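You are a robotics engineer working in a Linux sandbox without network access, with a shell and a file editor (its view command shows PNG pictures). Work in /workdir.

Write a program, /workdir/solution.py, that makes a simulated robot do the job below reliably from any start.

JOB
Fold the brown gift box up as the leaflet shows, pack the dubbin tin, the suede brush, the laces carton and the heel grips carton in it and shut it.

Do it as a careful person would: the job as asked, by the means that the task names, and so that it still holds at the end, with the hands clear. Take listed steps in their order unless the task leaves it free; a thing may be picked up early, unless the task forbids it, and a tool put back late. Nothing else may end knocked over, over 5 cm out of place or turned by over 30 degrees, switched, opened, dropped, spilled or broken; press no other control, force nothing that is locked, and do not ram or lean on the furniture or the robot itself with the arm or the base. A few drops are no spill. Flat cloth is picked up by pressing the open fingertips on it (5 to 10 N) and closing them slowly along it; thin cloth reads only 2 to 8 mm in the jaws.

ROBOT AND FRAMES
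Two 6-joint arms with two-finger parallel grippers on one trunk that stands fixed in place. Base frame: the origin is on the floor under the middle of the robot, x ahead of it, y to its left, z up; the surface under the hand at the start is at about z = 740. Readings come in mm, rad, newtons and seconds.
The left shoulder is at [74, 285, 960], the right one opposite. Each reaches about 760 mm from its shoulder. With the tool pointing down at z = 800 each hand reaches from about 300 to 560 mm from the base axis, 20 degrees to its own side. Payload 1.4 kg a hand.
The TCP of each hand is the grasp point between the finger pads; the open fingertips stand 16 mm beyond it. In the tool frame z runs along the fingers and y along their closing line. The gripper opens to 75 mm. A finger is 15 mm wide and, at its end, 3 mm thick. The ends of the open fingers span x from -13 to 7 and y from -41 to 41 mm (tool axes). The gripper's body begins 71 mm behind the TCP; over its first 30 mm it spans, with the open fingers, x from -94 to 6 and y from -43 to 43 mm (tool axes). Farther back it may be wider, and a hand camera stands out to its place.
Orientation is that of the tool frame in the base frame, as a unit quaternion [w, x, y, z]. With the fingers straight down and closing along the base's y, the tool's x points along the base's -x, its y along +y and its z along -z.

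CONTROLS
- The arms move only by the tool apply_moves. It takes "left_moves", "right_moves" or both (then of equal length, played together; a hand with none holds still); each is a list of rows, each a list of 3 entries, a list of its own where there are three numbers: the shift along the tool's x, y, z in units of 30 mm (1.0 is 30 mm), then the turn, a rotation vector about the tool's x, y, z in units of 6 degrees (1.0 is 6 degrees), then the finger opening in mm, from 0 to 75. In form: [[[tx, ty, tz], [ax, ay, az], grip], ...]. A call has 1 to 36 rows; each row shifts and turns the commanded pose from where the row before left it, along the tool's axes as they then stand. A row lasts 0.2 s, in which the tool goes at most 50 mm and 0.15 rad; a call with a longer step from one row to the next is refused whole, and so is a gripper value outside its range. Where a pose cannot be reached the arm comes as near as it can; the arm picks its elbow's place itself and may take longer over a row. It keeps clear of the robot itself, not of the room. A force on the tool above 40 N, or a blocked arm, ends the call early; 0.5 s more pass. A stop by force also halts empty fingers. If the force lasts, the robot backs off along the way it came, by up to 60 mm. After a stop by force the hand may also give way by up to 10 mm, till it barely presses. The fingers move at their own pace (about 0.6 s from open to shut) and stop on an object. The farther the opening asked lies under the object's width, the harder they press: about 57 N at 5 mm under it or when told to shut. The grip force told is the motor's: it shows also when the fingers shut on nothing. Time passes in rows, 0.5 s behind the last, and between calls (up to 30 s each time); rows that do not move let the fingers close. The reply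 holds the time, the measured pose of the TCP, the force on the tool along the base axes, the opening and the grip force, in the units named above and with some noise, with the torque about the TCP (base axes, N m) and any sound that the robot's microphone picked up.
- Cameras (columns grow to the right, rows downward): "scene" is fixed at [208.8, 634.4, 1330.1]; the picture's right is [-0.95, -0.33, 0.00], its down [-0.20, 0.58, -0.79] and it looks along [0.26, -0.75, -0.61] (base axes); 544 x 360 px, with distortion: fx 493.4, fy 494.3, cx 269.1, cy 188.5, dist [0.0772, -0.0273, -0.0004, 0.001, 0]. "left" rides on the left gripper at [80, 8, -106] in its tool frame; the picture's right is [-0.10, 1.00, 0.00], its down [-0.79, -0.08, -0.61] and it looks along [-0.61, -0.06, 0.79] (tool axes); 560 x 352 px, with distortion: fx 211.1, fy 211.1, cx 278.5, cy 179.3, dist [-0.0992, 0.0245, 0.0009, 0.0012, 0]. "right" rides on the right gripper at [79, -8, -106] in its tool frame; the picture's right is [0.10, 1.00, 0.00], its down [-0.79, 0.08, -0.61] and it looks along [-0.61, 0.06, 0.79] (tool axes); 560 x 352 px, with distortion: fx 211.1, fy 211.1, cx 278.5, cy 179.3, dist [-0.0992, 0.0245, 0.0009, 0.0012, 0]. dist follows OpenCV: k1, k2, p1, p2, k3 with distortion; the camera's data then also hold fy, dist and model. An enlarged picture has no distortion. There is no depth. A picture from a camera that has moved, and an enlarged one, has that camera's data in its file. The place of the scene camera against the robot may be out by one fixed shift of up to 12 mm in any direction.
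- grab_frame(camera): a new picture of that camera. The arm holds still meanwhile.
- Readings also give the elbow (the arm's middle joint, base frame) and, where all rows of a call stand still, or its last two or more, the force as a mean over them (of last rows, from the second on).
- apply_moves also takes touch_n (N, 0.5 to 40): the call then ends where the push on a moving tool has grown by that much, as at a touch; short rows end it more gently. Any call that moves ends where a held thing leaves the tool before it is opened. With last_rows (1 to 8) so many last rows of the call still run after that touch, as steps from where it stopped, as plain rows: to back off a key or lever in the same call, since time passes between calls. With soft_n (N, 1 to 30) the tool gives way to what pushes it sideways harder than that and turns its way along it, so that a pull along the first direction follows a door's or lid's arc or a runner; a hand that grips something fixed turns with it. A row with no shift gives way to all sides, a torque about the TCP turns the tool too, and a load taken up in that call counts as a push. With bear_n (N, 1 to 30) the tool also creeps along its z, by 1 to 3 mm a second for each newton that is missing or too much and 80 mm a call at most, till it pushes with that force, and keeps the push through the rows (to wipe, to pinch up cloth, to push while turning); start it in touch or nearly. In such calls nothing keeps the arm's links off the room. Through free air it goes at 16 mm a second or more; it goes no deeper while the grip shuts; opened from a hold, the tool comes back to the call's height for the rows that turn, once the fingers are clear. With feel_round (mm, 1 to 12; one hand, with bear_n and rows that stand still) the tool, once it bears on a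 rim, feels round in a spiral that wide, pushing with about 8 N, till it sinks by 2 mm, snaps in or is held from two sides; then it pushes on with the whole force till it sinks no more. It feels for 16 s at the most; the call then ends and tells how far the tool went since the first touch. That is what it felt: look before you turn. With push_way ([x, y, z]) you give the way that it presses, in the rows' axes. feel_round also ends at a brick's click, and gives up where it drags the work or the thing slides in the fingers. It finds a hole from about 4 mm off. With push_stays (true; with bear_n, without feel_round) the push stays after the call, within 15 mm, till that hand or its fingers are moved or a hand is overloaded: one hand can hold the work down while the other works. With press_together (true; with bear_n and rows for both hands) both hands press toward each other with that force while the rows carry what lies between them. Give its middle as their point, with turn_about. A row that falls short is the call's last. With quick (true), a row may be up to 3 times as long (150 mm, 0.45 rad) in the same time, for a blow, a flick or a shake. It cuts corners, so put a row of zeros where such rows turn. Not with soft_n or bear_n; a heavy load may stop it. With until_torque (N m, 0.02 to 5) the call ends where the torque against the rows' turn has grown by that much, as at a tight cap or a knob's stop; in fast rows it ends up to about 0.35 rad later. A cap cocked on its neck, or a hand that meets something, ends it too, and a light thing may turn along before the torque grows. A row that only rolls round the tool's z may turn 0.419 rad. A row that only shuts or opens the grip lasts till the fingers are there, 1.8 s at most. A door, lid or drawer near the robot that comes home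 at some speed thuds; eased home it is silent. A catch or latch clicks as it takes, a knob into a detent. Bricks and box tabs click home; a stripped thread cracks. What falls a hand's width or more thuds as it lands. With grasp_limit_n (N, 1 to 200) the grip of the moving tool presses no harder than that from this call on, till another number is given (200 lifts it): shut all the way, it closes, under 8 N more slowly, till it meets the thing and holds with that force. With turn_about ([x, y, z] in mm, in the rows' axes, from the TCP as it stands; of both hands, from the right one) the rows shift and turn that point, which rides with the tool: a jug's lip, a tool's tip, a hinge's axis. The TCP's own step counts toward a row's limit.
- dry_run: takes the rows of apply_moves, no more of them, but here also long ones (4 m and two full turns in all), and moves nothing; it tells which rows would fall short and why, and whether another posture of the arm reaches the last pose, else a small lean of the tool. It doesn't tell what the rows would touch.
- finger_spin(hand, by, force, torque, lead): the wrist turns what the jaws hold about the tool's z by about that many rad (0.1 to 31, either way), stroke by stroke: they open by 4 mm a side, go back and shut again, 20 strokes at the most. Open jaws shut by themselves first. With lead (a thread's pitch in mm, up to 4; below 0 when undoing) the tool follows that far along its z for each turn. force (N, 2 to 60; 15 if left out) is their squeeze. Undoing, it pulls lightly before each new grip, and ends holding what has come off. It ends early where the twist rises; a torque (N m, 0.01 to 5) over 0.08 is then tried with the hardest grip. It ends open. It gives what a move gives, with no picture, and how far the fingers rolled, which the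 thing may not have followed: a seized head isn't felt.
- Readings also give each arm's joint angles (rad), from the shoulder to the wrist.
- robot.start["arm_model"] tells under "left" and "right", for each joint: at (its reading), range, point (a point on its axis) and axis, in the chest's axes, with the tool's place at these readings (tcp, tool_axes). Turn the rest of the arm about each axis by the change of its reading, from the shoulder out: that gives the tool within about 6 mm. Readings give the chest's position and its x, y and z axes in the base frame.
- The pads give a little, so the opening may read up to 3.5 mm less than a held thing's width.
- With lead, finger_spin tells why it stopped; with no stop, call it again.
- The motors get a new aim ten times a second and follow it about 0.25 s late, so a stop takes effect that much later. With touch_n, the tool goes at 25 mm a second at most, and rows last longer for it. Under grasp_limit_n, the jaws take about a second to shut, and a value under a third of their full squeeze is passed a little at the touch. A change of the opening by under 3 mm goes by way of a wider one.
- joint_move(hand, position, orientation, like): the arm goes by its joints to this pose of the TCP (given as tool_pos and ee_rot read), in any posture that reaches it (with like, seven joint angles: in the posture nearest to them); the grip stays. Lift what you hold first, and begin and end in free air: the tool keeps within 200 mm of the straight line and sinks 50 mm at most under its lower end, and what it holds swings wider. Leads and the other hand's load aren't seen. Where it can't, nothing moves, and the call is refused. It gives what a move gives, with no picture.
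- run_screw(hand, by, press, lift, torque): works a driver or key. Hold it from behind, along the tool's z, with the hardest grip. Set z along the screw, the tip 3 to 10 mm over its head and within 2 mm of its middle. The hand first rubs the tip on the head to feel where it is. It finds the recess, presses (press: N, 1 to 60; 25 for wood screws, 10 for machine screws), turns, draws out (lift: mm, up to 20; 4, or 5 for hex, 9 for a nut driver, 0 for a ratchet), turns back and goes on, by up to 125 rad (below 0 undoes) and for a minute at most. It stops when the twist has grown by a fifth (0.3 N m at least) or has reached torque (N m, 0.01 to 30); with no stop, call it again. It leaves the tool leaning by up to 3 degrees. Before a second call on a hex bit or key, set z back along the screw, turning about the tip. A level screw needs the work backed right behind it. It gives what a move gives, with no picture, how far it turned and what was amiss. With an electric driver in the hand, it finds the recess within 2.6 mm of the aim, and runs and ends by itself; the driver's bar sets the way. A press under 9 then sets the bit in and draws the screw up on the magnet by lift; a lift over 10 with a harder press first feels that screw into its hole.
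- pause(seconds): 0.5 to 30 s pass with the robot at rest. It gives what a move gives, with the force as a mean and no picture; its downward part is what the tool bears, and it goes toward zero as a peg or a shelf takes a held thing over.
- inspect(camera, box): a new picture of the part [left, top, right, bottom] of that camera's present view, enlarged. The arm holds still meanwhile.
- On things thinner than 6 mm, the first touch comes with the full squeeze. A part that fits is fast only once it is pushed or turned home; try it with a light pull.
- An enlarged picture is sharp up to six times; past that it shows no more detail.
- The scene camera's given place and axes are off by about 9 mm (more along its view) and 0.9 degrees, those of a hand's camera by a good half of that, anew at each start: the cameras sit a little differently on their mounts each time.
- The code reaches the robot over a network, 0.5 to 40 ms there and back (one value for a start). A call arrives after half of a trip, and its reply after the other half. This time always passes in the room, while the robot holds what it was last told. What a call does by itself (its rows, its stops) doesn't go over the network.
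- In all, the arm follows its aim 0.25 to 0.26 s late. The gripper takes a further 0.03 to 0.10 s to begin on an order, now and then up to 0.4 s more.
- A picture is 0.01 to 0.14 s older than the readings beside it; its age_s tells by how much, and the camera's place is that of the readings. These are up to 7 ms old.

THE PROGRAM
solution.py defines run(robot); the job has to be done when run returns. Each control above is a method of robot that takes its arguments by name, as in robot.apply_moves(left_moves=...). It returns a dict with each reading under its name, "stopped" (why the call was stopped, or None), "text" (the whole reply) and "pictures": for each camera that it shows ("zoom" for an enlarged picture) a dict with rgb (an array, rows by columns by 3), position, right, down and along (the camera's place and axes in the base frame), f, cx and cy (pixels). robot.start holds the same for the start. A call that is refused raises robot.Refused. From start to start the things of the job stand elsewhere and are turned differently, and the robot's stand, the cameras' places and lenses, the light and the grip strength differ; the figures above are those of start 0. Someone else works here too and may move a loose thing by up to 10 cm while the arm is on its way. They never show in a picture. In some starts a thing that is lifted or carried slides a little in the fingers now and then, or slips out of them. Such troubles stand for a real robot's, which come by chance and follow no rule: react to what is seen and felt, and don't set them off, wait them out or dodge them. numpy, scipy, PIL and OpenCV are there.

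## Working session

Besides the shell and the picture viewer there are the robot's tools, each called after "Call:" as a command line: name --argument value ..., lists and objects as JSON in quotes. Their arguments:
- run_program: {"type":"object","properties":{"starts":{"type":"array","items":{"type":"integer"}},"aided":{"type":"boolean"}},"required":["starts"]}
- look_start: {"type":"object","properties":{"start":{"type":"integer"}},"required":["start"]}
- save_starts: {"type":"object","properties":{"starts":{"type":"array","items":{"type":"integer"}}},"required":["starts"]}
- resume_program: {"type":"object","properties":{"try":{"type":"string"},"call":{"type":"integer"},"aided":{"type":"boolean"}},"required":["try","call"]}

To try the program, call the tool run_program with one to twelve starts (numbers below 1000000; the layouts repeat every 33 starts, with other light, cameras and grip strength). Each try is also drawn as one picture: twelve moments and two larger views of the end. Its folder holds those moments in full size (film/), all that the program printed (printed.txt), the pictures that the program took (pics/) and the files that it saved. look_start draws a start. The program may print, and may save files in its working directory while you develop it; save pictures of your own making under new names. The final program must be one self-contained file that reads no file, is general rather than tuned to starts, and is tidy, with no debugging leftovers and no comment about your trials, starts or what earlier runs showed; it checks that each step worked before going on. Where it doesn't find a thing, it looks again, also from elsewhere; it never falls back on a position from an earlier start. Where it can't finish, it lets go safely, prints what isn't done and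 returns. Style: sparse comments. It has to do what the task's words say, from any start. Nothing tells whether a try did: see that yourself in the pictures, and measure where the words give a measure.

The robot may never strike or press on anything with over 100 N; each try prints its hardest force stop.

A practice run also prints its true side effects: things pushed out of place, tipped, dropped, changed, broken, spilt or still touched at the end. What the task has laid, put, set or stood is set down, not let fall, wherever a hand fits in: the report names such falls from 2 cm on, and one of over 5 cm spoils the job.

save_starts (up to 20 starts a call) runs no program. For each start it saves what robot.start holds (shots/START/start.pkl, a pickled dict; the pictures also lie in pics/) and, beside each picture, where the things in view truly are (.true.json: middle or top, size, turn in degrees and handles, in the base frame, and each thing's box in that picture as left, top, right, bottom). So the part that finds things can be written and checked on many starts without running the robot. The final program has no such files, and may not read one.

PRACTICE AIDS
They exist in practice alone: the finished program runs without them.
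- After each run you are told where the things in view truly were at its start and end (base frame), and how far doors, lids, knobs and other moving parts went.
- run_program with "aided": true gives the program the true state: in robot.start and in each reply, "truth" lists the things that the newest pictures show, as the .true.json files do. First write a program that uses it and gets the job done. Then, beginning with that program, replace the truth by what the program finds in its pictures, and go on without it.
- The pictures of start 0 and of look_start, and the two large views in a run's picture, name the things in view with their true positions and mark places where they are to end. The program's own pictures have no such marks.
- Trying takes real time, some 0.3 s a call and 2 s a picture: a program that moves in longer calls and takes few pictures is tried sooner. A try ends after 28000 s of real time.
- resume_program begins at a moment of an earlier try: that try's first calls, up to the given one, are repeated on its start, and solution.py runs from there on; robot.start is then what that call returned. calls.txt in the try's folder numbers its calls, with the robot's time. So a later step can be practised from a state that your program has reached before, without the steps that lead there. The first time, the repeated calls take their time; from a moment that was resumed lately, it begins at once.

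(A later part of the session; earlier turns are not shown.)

```bash
cd /workdir && sed -n 283,296p src/job.py; cat src/moves.py
```

```text
    def lever(self, hand, way, rest, slant, goal, wait):
        """One hold on a panel that stands at rest degrees. Tells how the fingertips slid if it was missed."""
        rig, arm, flat = self.rig, self.rig.arm[hand], rest < 8
        first, press, low = (slant, 11, 0) if flat else (0, 24, way.edge(rest)[1] / 2)
        self.do(hand, way.stand(first, 75, up=17 + low), speed=12)
        if flat:
            self.look(hand)
        self.do(hand, way.stand(first, 75, up=8 + low), speed=5)
        rig.settle(hand, 1.0)
        self.do(hand, way.stand(first, 75), way.stand(first, 75, press=press), speed=4)
        before, meets = arm.true()[:3, 3], way.opening(first, rest)
        self.do(hand, *[way.stand(first, 75 if flat else meets, meets - 26, press)] * 5, grasp_limit_n=10)
        span, outward = arm.width, (arm.true()[:3, 3] - before) @ (self.world.box @ way.frame)[:3, 1]
        print("   rest", round(rest), "foot", round(way.foot), "slant", slant, "span", round(span - meets, 1), "outward", round(outward, 1), rig.last[hand + "_grip_force"])  #dev


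# ---------------------------------------------------------------- the moves of the folds, in the box frame

FRONT = ["front", "rim", "inner"]


def crease_frame(name, angles=None):
    """x along the crease, y the way its panel lies when flat, z the way it rises."""
    parent, point, axis, _ = PANELS[name]
    a = vec(*axis, 0)
    return panel_pose(parent, angles or {}) @ pose(np.c_[a, np.cross(EZ, a), EZ], (*point, CARD / 2))


def polar(r, deg, aside=0.0):
    """A place r along a panel folded by deg, and that far off its outer face."""
    a = math.radians(deg)
    return vec(r * math.cos(a) + aside * math.sin(a), r * math.sin(a) - aside * math.cos(a))


def tool_at(R, point, at):
    return pose(R, np.asarray(point, float) - R @ at)


def holds(points, force, tilts=(15, 35)):
    """Ways to press the card down with the shut fingertips."""
    out = []
    for point, azimuth, tilt, roll in product(points, range(0, 360, 45), tilts, range(0, 360, 90)):
        R = rot(EZ, azimuth) @ rot(EY, -tilt) @ rot(EZ, roll) @ DOWN
        at = vec(1, 0, TIP) - (5, 2.5, 0) * np.sign(R[2].round(3))
        out.append(Step(tool_at(R, (*point, CARD), at), 0, force, at))
    return out


class Across:
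    """A hand set to a crease, closing across it. Places and forces are (y, z) in the crease's frame."""

    def __init__(self, name, flip, lean, along):
        self.frame, self.flip, self.lean = crease_frame(name) @ pose(p=along * EX), flip, lean
        self.touching = {"front": FRONT, "rim": FRONT}.get(name, [name, *(n for n in FOLDS if PANELS[n][0] == name)])
        self.cost = 0.1 * abs(lean) + 0.02 * abs(along)

    def step(self, place, tilt, grip, finger, force=(0, 0)):
        """finger is how far outward of the jaws' middle the fingertips' line meets the place."""
        at = vec(1 + np.clip(self.lean, -5, 5), self.flip * finger, TIP)
        R = rot(EX, tilt) @ rot(EZ, 90 - 90 * self.flip) @ DOWN @ rot(EY, -self.lean)
        return Step(tool_at(R, (0, *place), at), grip, (0, *force), at).moved(self.frame)


class Pry(Across):
    """Pinching the flat inner wall between its cut edge and a fingertip behind the rim, and tipping it up."""

    def __init__(self, *way):
        super().__init__("rim", *way)
        self.length, self.wide, self.tilt = 45.9, 70, 34

    def astride(self, slant, z, press=0.0, grip=None):
        return self.step((self.wide / 2 - 17, z), slant, grip or self.wide, 0, (0, -press))

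    def tipped(self, tilt, span, grip, press=22.0):
        return self.step((self.length - span, CARD / 2), tilt, grip, -span / 2, (0, -press))

    def sample(self):
        return [self.astride(-4, 30), self.astride(-8, 0, 11), self.tipped(self.tilt, self.wide - 10, self.wide)]


class Lever(Across):
    """One fingertip stands on the card behind a crease; the other pad carries the panel's edge round as the hand tilts."""

    def __init__(self, name, length, tilt, *way):
        super().__init__(name, *way)
        self.length, self.tilt, self.foot = length, tilt, 42.0
        self.squeeze = 12 if name == "flap" else 10
        self.cost += 0.7 * (26 - tilt)

    def edge(self, deg):
        """The panel's edge as seen from the standing fingertip."""
        return polar(self.length, deg, CARD / 2) + (self.foot, -CARD / 2)

    def set_for(self, deg):
        self.foot = min(42, 67 - polar(self.length, deg, CARD / 2)[0])
        return self

    def opening(self, tilt, deg):
        if deg - tilt < 90:
            return self.edge(deg) @ polar(1, tilt)
        return (CARD / 2 + polar(1, deg - 90) @ (self.foot, -CARD / 2)) / math.sin(math.radians(deg - tilt))

    def carried(self, deg, first, tilt):
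        """The angle that the panel gets to from deg when the hand tilts from first to tilt."""
        height = self.edge(deg) @ polar(1, first + 90)
        return next((d for d in range(int(deg), int(tilt) + 80) if self.edge(d) @ polar(1, tilt + 90) >= height), 180)

    def stand(self, tilt, span, grip=None, press=0.0, up=0.0):
        return self.step((-self.foot, CARD / 2 + up), tilt, grip or span, -span / 2, (0, -press))

    def sample(self):
        self.set_for(0)
        first = [self.stand(-4, 75, up=40), self.stand(-6, 75, press=11), self.stand(self.tilt, 58, press=26)]
        self.set_for(90)
        return first + [self.stand(1, 75, up=55), self.stand(self.tilt, 60, press=26), self.stand(self.tilt, 22, press=26)]


class Front(Across):
    """Raising the front wall and creasing its top over, then rolling the inner wall down between the jaws."""

    LENGTH = 88.9

    def __init__(self, *way):
        super().__init__("front", *way)

    def pad(self, place, force=(0, 0)):
        return self.step(place, -12, 32, 16, force)

    def above(self, z):
        return self.pad((self.LENGTH + 7, z))

    @staticmethod
    def on_inner(deg, r=28):
        """A place on the inner wall when that has turned by deg from upright."""
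        return polar(6.9, 90 + np.clip(deg - 12, 0, 105)) + (0, 43) + polar(r, 90 + deg, CARD / 2)

    def sweep(self):
        return [self.pad((self.LENGTH + 7, -CARD / 2), (0, -2)), self.pad((self.LENGTH - 2, -CARD / 2), (-8, 0)),
                *[self.pad(polar(r, deg), (-f, 0)) for r, deg, f in ((86, 12, 7.5), (82, 28, 6), (79, 45, 5), (77, 62, 4.3), (77, 78, 4.2))],
                *[self.pad(self.on_inner(deg), polar(f, way)) for deg, f, way in (
                    (0, 6, 180), (20, 8.5, 195), (45, 9, 225), (70, 9.5, 255), (95, 10, 270), (115, 10, 272))]]

    def back(self):
        return [self.pad(p) for p in ((-28, 50), (-12, 66), (10, 76), (36, 80), (60, 90))]

    def lead(self, place, force=(0, 0), tilt=-20, grip=48):
        return self.step(place, tilt, grip, -grip / 2, force)

    def again(self):
        return [self.lead((42, 90)), self.lead((42, 55)), self.lead((16, 55), (-1, 0)), self.lead((-2, 53), (-4, -2)),
                self.lead((-14, 48), (-5.5, -4)), self.lead((-22, 42), (-6, -6), grip=42), self.lead((-27, 36), (-7, -8), grip=32)]

    def tuck(self):
        """The outer finger keeps the front wall up while the jaws draw the inner wall down to it."""
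        return [self.lead(place, force, tilt, grip) for place, force, tilt, grip in (
            ((-26, 30), (-6, -9), -16, 28), ((-25, 24), (-5, -14), -10, 27), ((-25, 14), (-4, -22), -4, 27), ((-25, 5), (-3, -24), 0, 27))]

    def astride(self, z, grip, press=0.0):
        return self.step((-3.5, z), 0, grip, 0, (0, -press))

    def on_rim(self, z, press=0.0):
        return self.step((-5.5, z), 0, 0, 0, (0, -press))

    def sample(self):
        return [self.above(30), *self.sweep()[1::3], *self.again()[::2], self.tuck()[-1]]


class Back(Across):
    """Raising the back wall and the lid, with a fingertip low on the flap's outer face."""

    def __init__(self, *way):
        super().__init__("back", *way)
        self.touching, self.rest = ["back", "lid", "flap"], 0.0

    def at(self, r, deg, inward=0.0, onward=0.0):
        return self.step(polar(r, deg, -4), min(0.2 * deg - 42, -25), 60, 30, polar(-inward, deg, -onward))

    def above(self, z):
        return self.step(polar(199, self.rest, -4) + (0, z), -42, 60, 30)

    def sweep(self):
        return [self.at(190, self.rest - 0.5), self.at(172, self.rest - 0.3, 5),
                *[self.at(172, deg, 5, 2.2) for deg in np.arange(103, self.rest, -4)[::-1]]]

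    def back(self):
        return [self.at(170, 95, 2, 1), *[self.at(r, deg) for r, deg in ((170, 85), (172, 72), (176, 60), (190, 48), (205, 50))]]

    def sample(self):
        return [self.above(30), *self.sweep()[1::6], self.sweep()[-1], self.back()[-1]]


def on_lid(deg, s, aside=CARD / 2, back=90):
    """A place on the lid when that is open by deg, in the frame of the back wall's crease."""
    return polar(43, back) + polar(s, 180 - deg, aside)


class Shut(Across):
    """Pushing the lid over with the leading fingertip; the rear one then backs the back wall."""

    def __init__(self, *way):
        super().__init__("back", *way)
        self.touching = FOLDS

    def lead(self, back, deg, s, push=0.0, inward=0.0):
        return self.step(on_lid(deg, s, CARD / 2 + 1, back), -42, 72, -37.5, polar(-inward, 180 - deg, -push))

    def sweep(self, rest):
        return [self.lead(rest - 14, 194 - rest, 150), self.lead(rest - 9, 189 - rest, 105), *[self.lead(*at) for at in (
            (60, 118, 98, 0.5), (73, 103, 76, 1.5, 0.5), (84, 88, 60, 2.8, 1), (90, 76, 57, 4.2, 1.3), (90, 62, 57, 5, 1),
            (90, 47, 57, 5.3, 0.5), (90, 33, 57, 5.5))]]

    def claw(self, deg, down, forward, back=90):
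        """down bears on the lid; forward, beyond the first newton or two, on the back wall."""
        place, rear = on_lid(deg, 57 - 0.3 * (32 - deg), CARD / 2 + 1, back), forward ** 2 / (forward ** 2 + down ** 2 + 1)
        grip = min((CARD / 2 + polar(30, back)[0] - place[0]) / math.cos(math.radians(42)) - 2, 72)
        return self.step(place + polar(grip * rear, -42), -42, grip, grip * (rear - 0.5) - 1.5, (-forward, -down))

    def press(self, down):
        return self.step(on_lid(1, 52, CARD / 2 + 1), -32, 70, -36.5, (0, -down))

    def sample(self):
        return [*self.sweep(47)[::2], self.claw(32, 0, 13, 86), self.press(15)]


class Tuck(Across):
    """Holding the box by its rim; then, with a fingertip on the flap, bending that in and bringing the lid down."""

    def __init__(self, *way):
        super().__init__("back", *way)
        self.touching, self.rest = FOLDS, 54.0

    def foot(self, up=0.0, press=0.0):
        return self.step((-140 - up / 3, up - CARD / 2), 22, 0, -3, (press / 4, -press))

    def flap(self, deg, bent, share=1.0, off=0.0):
        """share is how much of the lid's spring this fingertip bears."""
        t = np.clip((bent - self.rest) / (100 - self.rest), 0, 1)
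        r, along = 18 - t, 180 - deg + bent
        normal = min(5.3 * (bent - self.rest), 300) / r * (off == 0)
        drag = (280 * share - normal * (r + polar(125, bent)[0])) / polar(125, bent)[1]
        place = on_lid(deg, 125, 0, 90 - 4 * t) + polar(r, along, CARD / 2 + off)
        return self.step(place, 35, 0, 1 - 3.5 * t, polar(drag, along, -normal))

    def land(self):
        return [self.flap(deg, self.rest + more, share) for deg, more, share in ((46, 0, 0), (34, 0, 0), (30, 5, 0.4), (28, 12, 1))]

    def bend(self):
        return [self.flap(*at) for at in ((26.5, 80), (25.5, 91), (24.5, 100), (18, 100), (11, 98))]

    def leave(self):
        return [self.flap(12, 96, 0, 1), self.flap(15, 95, 0, 10), self.flap(22, 95, 0, 35)]

    def sample(self):
        return [self.foot(60), self.foot(0, 16), *self.land()[::3], *self.bend()[2::2], self.leave()[-1]]


class Handle(Across):
    """Pinching an upright side."""

    def __init__(self, side, *way):
        super().__init__(("side", side), *way)
        self.touching = [("side", side)]

    def at(self, z, grip):
        return self.step((0, z), 0, grip, 0)


class Ear:
    """Pinching an ear of an upright side and turning it round with the wrist, from one angle to another."""

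    def __init__(self, name, flip, lean, first, last):
        self.frame, self.flip, self.lean = crease_frame(name, {("side", name[1]): 87}), flip, lean
        self.radius = (54.5 if name[0] == "front ear" else 49.5) - 17 + 2 * flip
        self.first, self.last, self.touching = first, last, [name, ("side", name[1])]
        self.cost = 0.1 * abs(lean) + 0.04 * first + 0.15 * (140 - last)

    def at(self, deg, grip, up=0.0):
        out, along = (self.frame[:3, 1:3] @ polar(1, a) for a in (deg, max(deg, self.first)))
        R = rot(EZ, heading(along * self.flip) + 180) @ DOWN @ rot(EY, -self.lean)
        radius = self.radius - 0.12 * max(self.first - deg, 0)
        return Step(tool_at(R, self.frame[:3, 3] + radius * out + up * EZ, vec(1, 0, TIP)), grip)

    def above(self, z):
        return self.at(-4, 36 + 0.6 * self.first, z)

    def close(self):
        return [self.at(-4 + (self.first + 4) * t, 6 + (30 + 0.6 * self.first) * (1 - t)) for t in (0.2, 0.4, 0.6, 0.8, 1)]

    def sweep(self):
        return [self.at(deg, 0) for deg in np.arange(self.last, self.first, -7)[::-1]]

    def sample(self):
        return [self.above(40), *[self.at(deg, 3) for deg in np.linspace(self.first, self.last, 5)]]


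class Grasp:
    """Taking an item across its width, the fingertips just off the table; steps are in the item's frame."""

    def __init__(self, item, lean, slant):
        self.width, self.lean, self.slant, self.point = item.size[1], lean, slant, vec(-2, 0, 8)
        self.T = tool_at(DOWN @ rot(EY, -lean), (0, 0, 12 + abs(lean) / 15), self.point)

    def at(self, up, spare, press=0.0):
        return Step(pose(p=up * EZ) @ self.T, np.clip(self.width + spare, 0, 75), (0, 0, -press), self.point)

    def taking(self, up, spare, press=0.0):
        """Slanted sideways where a wall or the trunk is near."""
        step = self.at(up + abs(self.slant) / 4, spare, press)
        return step.moved(about(move_pts(step.T, self.point), EX, self.slant))


def choose_grasp(arms, item, spots, room, spare):
    """The best way to take the item to one of the spots, (cost, pose) each: (merit, hand, grasp, from, to), or None."""
    best = None
    for slants in ((0,), (-9, 9), (-17, 17)):
        for hand, lean, slant in product(HANDS, (0, -12, 15, -25, 30, -38, 45), slants):
            grasp = Grasp(item, lean, slant)

            def merit(step, T, opening):
                return Trial(arms[hand], [step(z, opening).moved(T) for z in (0, 35, 66)], room, ["base"], 0).merit

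            starts = [(m, T) for T in item.alike(item.T) if (m := merit(grasp.taking, T, 20)) > 0]
            ends = [(m, cost, T) for cost, spot in spots if starts for T in item.alike(spot) if (m := merit(grasp.at, T, spare)) > 0]
            for (m, A), (n, cost, B) in product(starts, ends):
                roll = abs(joints_for(hand, A @ grasp.T)[0] - joints_for(hand, B @ grasp.T)[0])[5]
                value = (m + n) / 2 - cost - 0.12 * abs(lean) - roll
                if best is None or value > best[0]:
                    best = value, hand, grasp, A, B
        if best:
            return best
    return None


def box_path(start, end, step=10.0):
    """Places of the box on its way, turning about the blank's middle, at most step degrees or 3 steps in mm apart."""
    turn = (end[2] - start[2] + 200) % 360 - 200
    a, b = (vec(*p[:2]) + polar(55, p[2]) for p in (start, end))
    n = math.ceil(max(abs(turn), np.linalg.norm(b - a) / 3, 1) / step)
    return [vec(*(a + t * (b - a) - polar(55, start[2] + t * turn)), wrap(start[2] + t * turn)) for t in np.linspace(0, 1, n + 1)]


def across(kind, alongs, *args):
    return [kind(*args, flip, lean, along) for flip in (1, -1) for lean in (0, 10, 20, 30, -10) for along in alongs]


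def lever_moves(name):
    kind, s = name if isinstance(name, tuple) else (name, 0)
    length, alongs = {"side": (41.1, (0, -35, 35)), "wing": (33.8, (11 * s, -5 * s, 27 * s)), "flap": (34, (0, -45, 45))}[kind]
    return [way for tilt in (26, 21) for way in across(Lever, alongs, name, length, tilt)]


def fold_moves(name):
    """The ways to make a fold, and the ways for the other hand to hold the card meanwhile."""
    kind, s = name if isinstance(name, tuple) else (name, 0)
    if kind == "back":
        return across(Back, (0, -40, 40)), holds(product((-12, 3), (-40, 0, 40)), (3, 0, -20), (22, 32))
    if kind == "front":
        return across(Front, (0, -18, 18)), holds(product((15, 45), (-50, 0, 50)), (-4, 0, -24))
    ways = [Ear(name, *way) for way in product((1, -1), (-15, 0, 15, 30), (0, 25, 45), (140, 120))]
    far = (-130, -90) if kind == "back ear" else (110, 200)
    return ways, holds([*product((-35, 35), (-50 * s, 0)), *product(far, (-60, 0, 60))], (0, 0, -12))


def choose_one(arms, box, ways, room):
    """The best of the ways for one hand with the box at that pose: (merit, hand, way), or None."""
    tried = [(Trial(arms[hand], [s.moved(box) for s in way.sample()], room, way.touching).merit, hand, way)
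             for hand in arms for way in ways]
    return max(((m - way.cost, hand, way) for m, hand, way in tried if m > 0), key=lambda t: t[0], default=None)


def choose(arms, box, ways, held, room, later=None):
    """The best pair of a way and a hold with the box at that pose: (merit, hand, way, hold), or None."""
    best = None
    for hand in HANDS:
        tried = [(Trial(arms[hand], [s.moved(box) for s in way.sample()], room, way.touching), way) for way in ways]
        tried = sorted((t for t in tried if t[0].merit > 0), key=lambda t: t[1].cost - t[0].merit)[:6]
        holders = [(Trial(arms[OTHER[hand]], [s.moved(box)], later or room, []), s) for s in held if tried]
        for trial, way in tried:
            for other, hold in holders:
                if other.merit > 0 and (best is None or min(trial.merit, other.merit) - way.cost > best[0]):
                    room_between = trial.beside(other)
                    value = min(trial.merit, other.merit, room_between / 2) - way.cost
                    if room_between > 0 and (best is None or value > best[0]):
                        best = value, hand, way, hold
    return best
```

```bash
cd /workdir && cat src/kin.py src/model.py src/motion.py src/plan.py
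```

```text
import math
import re
from contextlib import suppress
from itertools import islice, product

import cv2
import numpy as np
from scipy import fft, ndimage
from scipy.optimize import least_squares
from scipy.spatial.distance import cdist
from scipy.spatial.transform import Rotation

# ---------------------------------------------------------------- geometry

EX, EY, EZ = np.eye(3)
DOWN = np.diag([-1.0, 1.0, -1.0])
HANDS = ("left", "right")
SIDE = {"left": 1, "right": -1}
OTHER = {"left": "right", "right": "left"}


def vec(*a):
    return np.array(a, float)


def unit(v):
    return np.asarray(v, float) / np.linalg.norm(v)


def rotv(v):
    return cv2.Rodrigues(np.asarray(v, float))[0]


def logr(R):
    return Rotation.from_matrix(R).as_rotvec()


def rot(axis, deg):
    return rotv(unit(axis) * math.radians(deg))


def pose(R=None, p=None):
    T = np.eye(4)
    if R is not None:
        T[:3, :3] = R
    if p is not None:
        T[:3, 3] = p
    return T


def inv(T):
    return pose(T[:3, :3].T, -T[:3, :3].T @ T[:3, 3])


def move_pts(T, P):
    return np.asarray(P, float) @ T[:3, :3].T + T[:3, 3]


def about(point, axis, deg):
    R = rot(axis, deg)
    return pose(R, np.asarray(point, float) - R @ point)


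def blend(A, B, t):
    return pose(A[:3, :3] @ rotv(t * logr(A[:3, :3].T @ B[:3, :3])), A[:3, 3] + t * (B[:3, 3] - A[:3, 3]))


def gap(A, B):
    return np.linalg.norm(A[:3, 3] - B[:3, 3]), math.degrees(np.linalg.norm(logr(A[:3, :3].T @ B[:3, :3])))


def wrap(deg):
    return (deg + 180) % 360 - 180


def heading(v):
    return math.degrees(math.atan2(v[1], v[0]))


# ---------------------------------------------------------------- arm model

LOW = vec(-2.583, -1.535, 0.035, -1.535, 0.035, -2.059)
HIGH = vec(2.583, 2.059, 3.054, 1.535, 3.106, 2.059)
UPPER, FORE, FORE_BEND = 264.0, math.hypot(245, 60), math.atan2(60, 245)


def arm_frames(hand, q):
    """Frames of the six links and of the tool; at home they all have the base's axes."""
    s = SIDE[hand]
    axes = (-s * EZ, EY, EY, EY, s * EX, s * EZ)
    steps = ((60, 300 * s, 960), (20, 0, 0), (0, 0, 264), (245, 0, 60), (0, 0, -74), (0, 0, 0))
    home = (0, 0, math.pi / 2, math.pi / 2, math.pi / 2, 0)
    T, out = np.eye(4), []
    for axis, step, a, a0 in zip(axes, steps, q, home):
        T = T @ pose(rotv(axis * (a - a0)), step)
        out.append(T)
    return out + [T @ pose(DOWN, (-44, 0, -166.3))]


def joints_for(hand, T):
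    """Joint angles for a tool pose, and the least room to a limit (rad; below 0 if out of reach)."""
    s = SIDE[hand]
    x, z = T[:3, 0], T[:3, 2]
    w = T[:3, 3] - 44 * x - 166.3 * z - vec(60, 300 * s, 960)
    yaw = math.atan2(w[1], w[0])
    out, n = vec(math.cos(yaw), math.sin(yaw), 0), vec(-math.sin(yaw), math.cos(yaw), 0)
    pitch = math.atan2(-z @ out, -z[2])
    r, h = w @ out - 20 + 74 * math.sin(pitch), w[2] + 74 * math.cos(pitch)
    c = (r * r + h * h - UPPER ** 2 - FORE ** 2) / (2 * UPPER * FORE)
    bend = math.acos(min(max(c, -1), 1))
    q2 = math.pi / 2 - math.atan2(h, r) - math.atan2(FORE * math.sin(bend), UPPER + FORE * math.cos(bend))
    q3 = bend + FORE_BEND
    lean = math.asin(min(max(z @ n, -1), 1))
    local = (rotv(EZ * yaw) @ rotv(EY * pitch) @ rotv(EX * lean)).T @ -x
    q = vec(-s * yaw, q2, q3, pitch - q2 - q3 + math.pi, math.pi / 2 + s * lean, s * math.atan2(local[1], local[0]))
    return q, min((q - LOW).min(), (HIGH - q).min(), (0.97 - c) * 3)


# ---------------------------------------------------------------- the box

# Box frame: origin under the middle of the base, x toward the lid, y to the left, z up.
TABLE, CARD = 740.0, 3.0


def mirrored(half):
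    return half + [(u, -v) for u, v in half[::-1]]


# name: parent, a point of the crease, its axis, outline on the flat blank
PANELS = {
    "base": (None, (0, 0), (0, 0), mirrored([(67.5, 101.5), (-67.5, 101.5)])),
    "front": ("base", (-67.5, 0), (0, 1), mirrored([(-67.5, 101.5), (-110.5, 101.5)])),
    "rim": ("front", (-110.5, 0), (0, 1), mirrored([(-110.5, 97.8), (-117.4, 97.5)])),
    "inner": ("rim", (-117.4, 0), (0, 1), mirrored([(-117.4, 97.5), (-156.4, 94.5), (-156.4, 72.5), (-159.4, 70.5),
                                                    (-159.4, 39.5), (-156.4, 37.2)])),
    "back": ("base", (67.5, 0), (0, -1), mirrored([(110.5, 100.2), (67.5, 100.2)])),
    "lid": ("back", (110.5, 0), (0, -1), mirrored([(235.5, 97), (110.5, 97)])),
    "flap": ("lid", (235.5, 0), (0, -1), mirrored([(269.5, 80.1), (235.5, 90.8)])),
}
for _s in (1, -1):
    for _name, _parent, _point, _axis, _outline in (
            ("side", "base", (0, 101.5), (_s, 0), [(64.2, 101.5), (64.2, 142.6), (-64.2, 142.6), (-64.2, 101.5)]),
            ("front ear", ("side", _s), (-64.2, 123), (0, 1),
             [(-64.2, 103.5), (-64.2, 141.1), (-99.5, 141.1), (-118.7, 130.7), (-118.7, 103.5)]),
            ("back ear", ("side", _s), (64.2, 123), (0, -1),
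             [(64.2, 103.5), (113.7, 103.5), (113.7, 130.6), (94.2, 141.1), (64.2, 141.1)]),
            ("wing", "lid", (173, 97), (_s, 0),
             [(228, 97), (214, 130.8), (154, 130.8), (140, 124), (130, 117.3), (122.6, 110.5), (118, 103.7),
              (116.3, 97)])):
        PANELS[_name, _s] = (_parent, (_point[0], _point[1] * _s), _axis, [(u, v * _s) for u, v in _outline][::_s])
SLOTS = [[(-57.7, 37.2 * s), (-57.7, 73.5 * s), (-62.5, 73.5 * s), (-62.5, 37.2 * s)] for s in (1, -1)]

# name: length, width, height; its place in the box and the way its length runs there
ITEMS = {
    "laces carton": ((75, 30, 18), (32, -44, 90)),
    "heel grips carton": ((62, 36, 18), (29, 40, 90)),
    "suede brush": ((90, 28, 26), (-25, 39, 90)),
    "dubbin tin": ((54, 54, 22), (-19, -52, 0)),
}


def lying(place, z=TABLE):
    return pose(rot(EZ, place[2]), (place[0], place[1], z))


class Item:
    """One of the things to pack: its size as it lies, and the pose of the middle of its underside."""

    def __init__(self, name, T=None, size=None):
        self.name, self.T, self.size = name, T, vec(*(size or ITEMS[name][0]))
        self.round, self.bristles = name == "dubbin tin", name == "suede brush"
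        self.bounds = np.array([(-0.5, -0.5, 0), (0.5, 0.5, 1)]) * self.size

    def sole(self):
        if self.round:
            return np.array([(*self.size[0] / 2 * vec(math.cos(a), math.sin(a)), 0) for a in np.arange(14) * math.pi / 7])
        return np.array([(x, y, 0) for x in np.linspace(-0.5, 0.5, 7) for y in (-0.5, 0.5)]) * self.size

    def alike(self, T):
        return [T @ pose(rot(EZ, turn)) for turn in range(0, 360, 30 if self.round else 180)]


def panel_pose(name, angles):
    """Takes points of the flat blank to where the folds (degrees) put that panel, in the box frame."""
    parent, point, axis, _ = PANELS[name]
    if parent is None:
        return np.eye(4)
    return panel_pose(parent, angles) @ about((*point, CARD / 2), (*axis, 0), angles.get(name, 0.0))


# ---------------------------------------------------------------- pictures

class View:
    def __init__(self, pic):
        self.rgb = pic["rgb"]
        u, _, vt = np.linalg.svd(np.array([pic["right"], pic["down"], pic["along"]], float).T)
        self.T = pose(u @ vt, pic["position"])
        self.f = vec(pic["f"], pic.get("fy", pic["f"]))
        self.c = vec(pic["cx"], pic["cy"])
        self.dist = np.array(pic.get("dist", np.zeros(5)), float)
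        self.size = vec(self.rgb.shape[1], self.rgb.shape[0])
        self.mask = self._tones = None

    def tones(self):
        """Log brightness, two log colour ratios, and the mask."""
        if self._tones is None:
            r, g, b = np.log(self.rgb.astype(np.float32) + 6).transpose(2, 0, 1)
            mask = np.zeros_like(r) if self.mask is None else self.mask.astype(np.float32)
            self._tones = np.dstack([0.4 * r + 0.45 * g + 0.15 * b, r - g, g - b, mask])
        return self._tones

    def pixels(self, P, T=None):
        T = self.T if T is None else T
        d = (np.asarray(P, float) - T[:3, 3]) @ T[:3, :3]
        z = np.maximum(d[..., 2], 1e-3)
        x, y = d[..., 0] / z, d[..., 1] / z
        k1, k2, p1, p2, _ = self.dist
        r2 = np.minimum(x * x + y * y, 4.0)
        k = 1 + k1 * r2 + k2 * r2 * r2
        return np.stack([x * k + 2 * p1 * x * y + p2 * (r2 + 2 * x * x),
                         y * k + p1 * (r2 + 2 * y * y) + 2 * p2 * x * y], -1) * self.f + self.c

    def rays(self, px):
        d = (np.asarray(px, float) - self.c) / self.f
        x, y = d[..., 0], d[..., 1]
        k1, k2, p1, p2, _ = self.dist
        for _ in range(12 if k1 else 0):
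            r2 = x * x + y * y
            k = 1 + k1 * r2 + k2 * r2 * r2
            x, y = ((d[..., 0] - 2 * p1 * x * y - p2 * (r2 + 2 * x * x)) / k,
                    (d[..., 1] - p1 * (r2 + 2 * y * y) - 2 * p2 * x * y) / k)
        return np.stack([x, y, np.ones_like(x)], -1) @ self.T[:3, :3].T

    def on_level(self, px, z):
        d = self.rays(px)
        return self.T[:3, 3] + d * ((z - self.T[2, 3]) / d[..., 2])[..., None]

    def inside(self, px, margin=0):
        return ((px > margin) & (px < self.size - 1 - margin)).all(-1)


# ---------------------------------------------------------------- motion

STIFF = vec(80, 80, 80, 10, 10, 10)                 # N m / rad
STICK = np.radians([0.3, 1.15, 1.0, 1.5, 1.4, 1.7])  # lag of each joint behind its aim, from friction
TIP = 16.0


class Trouble(Exception):
    pass


def jacobian(hand, q, point):
    s = SIDE[hand]
    axes = (-s * EZ, EY, EY, EY, s * EX, s * EZ)
    return np.array([np.cross(F[:3, :3] @ a, point - F[:3, 3]) for F, a in zip(arm_frames(hand, q), axes)]).T


def strain(hand, q, step):
    """How far the joints' aims have to lead for the step's force."""
    return jacobian(hand, q, move_pts(step.T, step.at)).T @ step.force / 1000 / STIFF if step.force.any() else 0 * q


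class Step:
    """One row: the tool's true pose, the opening, and the force that the tool is to exert at a point of it."""

    def __init__(self, T, grip, force=(0, 0, 0), at=(0, 0, TIP)):
        self.T, self.grip, self.force, self.at = T, float(grip), np.array(force, float), np.array(at, float)

    def moved(self, T):
        return Step(T @ self.T, self.grip, T[:3, :3] @ self.force, self.at)

    def slack(self, lift=0.0):
        return Step(pose(p=lift * EZ) @ self.T, self.grip, at=self.at)

    def toward(self, other, t):
        return Step(blend(self.T, other.T, t), self.grip + t * (other.grip - self.grip),
                    self.force + t * (other.force - self.force), self.at + t * (other.at - self.at))


class Arm:
    def __init__(self, hand, reading):
        self.hand = hand
        self.offset = np.zeros(6)  # true joint angles less the read ones
        self.mount, self.mount_quality = None, 0.0
        self.update(reading)
        self.resync()
        self.travel = np.zeros(6)

    def resync(self):
        self.aim = self.read.copy()
        self.q_goal = self.q.copy()
        self.goal = Step(self.true(), min(self.width, 75))
        self.way, self.trim = np.zeros(6), np.zeros(6)

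    def update(self, r):
        h = self.hand
        w, x, y, z = r[h + "_ee_rot"]
        self.q = np.array(r[h + "_joint angles"])[[0, 1, 3, 4, 5, 6]]
        self.read = pose(Rotation.from_quat([x, y, z, w]).as_matrix(), r[h + "_tool_pos"])
        self.q += joints_for(h, self.read)[0] - self.q if abs(joints_for(h, self.read)[0] - self.q).max() < 0.02 else 0
        self.width = r[h + "_gripper_width"]
        self.force = np.array(r[h + "_ft_force"])

    def true(self):
        return arm_frames(self.hand, self.q + self.offset)[-1]

    def set_offset(self, offset):
        self.offset = offset
        self.goal = Step(arm_frames(self.hand, self.q_goal + offset)[-1], self.goal.grip, self.goal.force, self.goal.at)

    def room(self, T):
        """How far the joints stay from their limits at a true pose of the tool."""
        q, room = joints_for(self.hand, T)
        q = q - self.offset
        return min(room + 0.05, (q - LOW).min(), (HIGH - q).min())

    def aim_for(self, step):
        """The pose to command so that friction and the wanted force leave the tool at the step's pose."""
        q = joints_for(self.hand, step.T)[0] - self.offset
        self.way = np.clip(self.way + (q - self.q_goal) / math.radians(0.12), -1, 1)
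        self.travel += abs(q - self.q_goal)
        self.trim *= np.exp(-abs(q - self.q_goal) / math.radians(8))
        self.q_goal, self.goal = q, step
        q = q + STICK * self.way + self.trim + strain(self.hand, q + self.offset, step)
        return arm_frames(self.hand, np.clip(q, LOW + 0.01, HIGH - 0.01))[-1]


class Rig:
    def __init__(self, robot):
        self.robot = robot
        self.arm = {h: Arm(h, robot.start) for h in HANDS}
        self.last = robot.start
        self.clicks = 0

    def note(self, reading):
        self.last = reading
        self.clicks += str(reading.get("heard")).count("click")
        for arm in self.arm.values():
            arm.update(reading)

    def play(self, left=None, right=None, **options):
        paths = {h: p for h, p in (("left", left), ("right", right)) if p}
        count = max(len(p) for p in paths.values())
        for h, path in paths.items():
            if min(self.arm[h].room(s.T) for s in path) < -0.005:
                raise Trouble(f"the {h} hand cannot reach")
        rows, origin = {h: [] for h in paths}, []
        for k in range(count):
            steps = {h: p[min(k, len(p) - 1)] for h, p in paths.items()}
            aims = {h: self.arm[h].aim_for(s) for h, s in steps.items()}
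            parts = max(math.ceil(max(d / 48, a / 8.3, 0.01)) for d, a in (gap(self.arm[h].aim, aims[h]) for h in paths))
            origin += [k] * parts
            for h in paths:
                arm = self.arm[h]
                first = arm.aim
                for i in range(parts):
                    T = blend(first, aims[h], (i + 1) / parts)
                    D = inv(arm.aim) @ T
                    rows[h].append([(D[:3, 3] / 30).tolist(), (np.degrees(logr(D[:3, :3])) / 6).tolist(), steps[h].grip])
                    arm.aim = T
        for k in range(0, len(origin), 36):
            self.note(self.robot.apply_moves(**{h + "_moves": r[k:k + 36] for h, r in rows.items()}, **options))
            why = self.last["stopped"]
            if why:
                for h in paths:
                    self.arm[h].resync()
                if "left the tool" not in why:
                    raise Trouble(why)
                done = origin[min(k + int(re.search(r"row (\d+)", self.last["text"]).group(1)), len(origin)) - 1]
                return self.play(**{h: p[min(done, len(p) - 1):] for h, p in paths.items()}, **options)
        return self.last

    def line(self, hand, *steps, speed=30.0, turn=6.0):
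        """Rows from the arm's present goal through the steps."""
        out, a = [], self.arm[hand].goal
        for b in steps:
            d, ang = gap(a.T, b.T)
            n = math.ceil(max(d / speed, ang / turn, np.linalg.norm(b.force - a.force) / 4, 1))
            out += [a.toward(b, (i + 1) / n) for i in range(n)]
            a = b
        return out

    def go(self, hand, *steps, **pace):
        return self.play(**{hand: self.line(hand, *steps, **pace)})

    def grip(self, hand, width, limit):
        arm = self.arm[hand]
        arm.goal = Step(arm.goal.T, width, arm.goal.force, arm.goal.at)
        self.note(self.robot.apply_moves(**{hand + "_moves": [[[0, 0, 0], [0, 0, 0], float(width)]]}, grasp_limit_n=limit))
        if self.last["stopped"]:
            arm.resync()

    def wait(self, seconds):
        self.note(self.robot.pause(seconds=seconds))

    def settle(self, hand, within=0.8, tries=3):
        """In free air: takes out what the joints have fallen short of the goal."""
        arm = self.arm[hand]
        for _ in range(tries):
            if np.linalg.norm(move_pts(arm.true(), arm.goal.at) - move_pts(arm.goal.T, arm.goal.at)) < within:
                return
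            miss = arm.q_goal - arm.q
            far = abs(miss) > np.radians([0.05, 0.05, 0.05, 0.12, 0.12, 0.3])
            turned = far & (miss * arm.way < 0)
            arm.trim = np.where(turned, -(arm.trim + miss), np.where(far, arm.trim + miss, arm.trim))
            arm.way = np.where(far, np.sign(miss), arm.way)
            self.play(**{hand: [arm.goal]})


# ---------------------------------------------------------------- room to move

# Balls (x, y, z, radius) on a finger, on the tool, on the wrist and on the forearm.
FINGER = np.array([(x, thick / 2, z, thick / 2) for z, thick, slant, count in (
    (14.5, 3, -4, 2), (5, 5, -13, 2), (-5, 7, -21, 3), (-16, 10, -28, 3), (-27, 14, -35, 3), (-39, 19, -45, 4), (-54, 24, -60, 4))
                   for x in np.linspace(slant + thick / 2, 6 - thick / 2, count)])
ON_TOOL = np.array([(x, y, -82, 13) for x in (-84, -57, -30, -4) for y in (-38, 0, 38)]
                   + [(-44, 0, z, 32) for z in (-115, -140, -166)]
                   + [(10, 0, -120, 10), (35, 0, -120, 10), (60, 0, -120, 10), (88, 0, -116, 22)], float)
ON_WRIST = np.array([(45, 0, -74, 33), (75, 0, -74, 33), (0, 0, -37, 36), (0, 0, 0, 44)], float)
ON_FOREARM = np.array([(245 * t, 0, 60 * t, 38) for t in (0, 0.2, 0.4, 0.6, 0.8)], float)
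RADII = np.r_[FINGER[:, 3], FINGER[:, 3], ON_TOOL[:, 3], ON_WRIST[:, 3], ON_FOREARM[:, 3]]
ON_FINGER = np.arange(len(RADII)) < 2 * len(FINGER)
ON_CAMERA = np.r_[np.zeros(2 * len(FINGER)), ON_TOOL[:, 0] > 0, np.zeros(len(ON_WRIST) + len(ON_FOREARM))] > 0
BOUNDS = np.array([(*o.min(0), 0, *o.max(0), CARD) for o in OUTLINES]).reshape(-1, 2, 3)


def hull(hand, q, grip):
    frames = arm_frames(hand, q)
    finger = FINGER[:, :3] + (0, grip / 2, 0)
    return np.r_[move_pts(frames[-1], np.r_[finger, finger * (1, -1, 1), ON_TOOL[:, :3]]),
                 move_pts(frames[3], ON_WRIST[:, :3]), move_pts(frames[2], ON_FOREARM[:, :3])]


def hull_at(hand, step):
    return hull(hand, joints_for(hand, step.T)[0], step.grip)


def apart(A, B):
    """The least gap between any of the hulls A and the hull B."""
    return (cdist(np.reshape(A, (-1, 3)), B).reshape(-1, len(RADII), len(RADII)) - RADII[:, None] - RADII).min()


def from_trunk(P):
    return np.where(P[:, 2] < 1000, P[:, 0] - RADII - np.where(ON_CAMERA, 135, 172), 99).min()


class Room:
    """What stands in the way of an arm: card, blocks (pose, corners), the table and the trunk."""

    def __init__(self, box, angles, blocks):
        card = list(zip(box @ all_panel_poses(angles), BOUNDS))
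        self.frames = np.array([inv(T) for T, _ in card + blocks])
        self.bounds = np.array([b for _, b in card + blocks], float)
        self.lying = [k for k, (T, b) in enumerate(card) if move_pts(T, b)[:, 2].max() < TABLE + 6]

    def distances(self, P):
        local = P @ self.frames[:, :3, :3].transpose(0, 2, 1) + self.frames[:, None, :3, 3]
        out = np.maximum(self.bounds[:, None, 0] - local, local - self.bounds[:, None, 1])
        return np.linalg.norm(np.maximum(out, 0), axis=2) + np.minimum(out.max(2), 0)

    def clearance(self, P, touching=None):
        """With touching, a list of panels, the fingers may touch these and whatever lies on the table."""
        d = self.distances(P) - RADII
        level = P[:, 2] - TABLE - RADII
        if touching is not None:
            d[np.ix_(self.lying + [NAMES.index(n) for n in touching], ON_FINGER)], level[ON_FINGER] = 99, 99
        return min(d.min(), level.min(), from_trunk(P))


class Trial:
    """Steps tried out on the model: merit is above 0 if the arm can do them, and grows with the room to spare."""

    def __init__(self, arm, steps, room, touching, least=3):
        hand, joints = arm.hand, []
        self.merit = 10.0
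        for step in steps:
            self.merit = min(self.merit, math.degrees(arm.room(step.T)) - 2)
            if self.merit <= 0:
                return
        for step in steps:
            q = joints_for(hand, step.T)[0]
            aim = q + strain(hand, q, step)
            joints.append((q, aim, step.grip))
            self.merit = min(self.merit, math.degrees(np.minimum(aim - arm.offset - LOW, HIGH - aim + arm.offset).min()) - 1,
                             2 * (23 - math.degrees(abs(aim - q).max())))
            if self.merit <= 0:
                return
        self.true = np.array([hull(hand, q, grip) for q, _, grip in joints])
        self.aimed = np.array([hull(hand, aim, grip) for _, aim, grip in joints])
        self.merit = min(self.merit, *(room.clearance(P, touching) - least for P in self.true), *map(from_trunk, self.aimed))

    def beside(self, other):
        """The same for these steps while the other arm stands at its first."""
        return min(apart(self.true, other.true[0]) - 12, apart(self.aimed, other.aimed[0]) - 24,
                   apart(self.aimed, other.true[0]) - 4)


def raised(hand, T, lift):
    """That much higher, and drawn in toward the shoulder if it has to be."""
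    inward = unit((vec(60, 300 * SIDE[hand], 0) - T[:3, 3]) * (1, 1, 0))
    for back in range(0, 80, 10):
        out = pose(p=lift * EZ + back * inward) @ T
        if joints_for(hand, out)[1] > 0.03:
            break
    return out


def by_joints(hand, a, b, degrees=5.0):
    qa, qb = joints_for(hand, a.T)[0], joints_for(hand, b.T)[0]
    n = math.ceil(max(np.degrees(abs(qb - qa) / (0.8, 1, 1, 1.4, 1.4, 1.6)).max() / degrees, 1))
    return [Step(arm_frames(hand, qa + (qb - qa) * (i + 1) / n)[-1], b.grip, at=b.at) for i in range(n - 1)] + [b]


def rest_step(hand):
    return Step(pose(DOWN, (270, 290 * SIDE[hand], 900)), 75)
```

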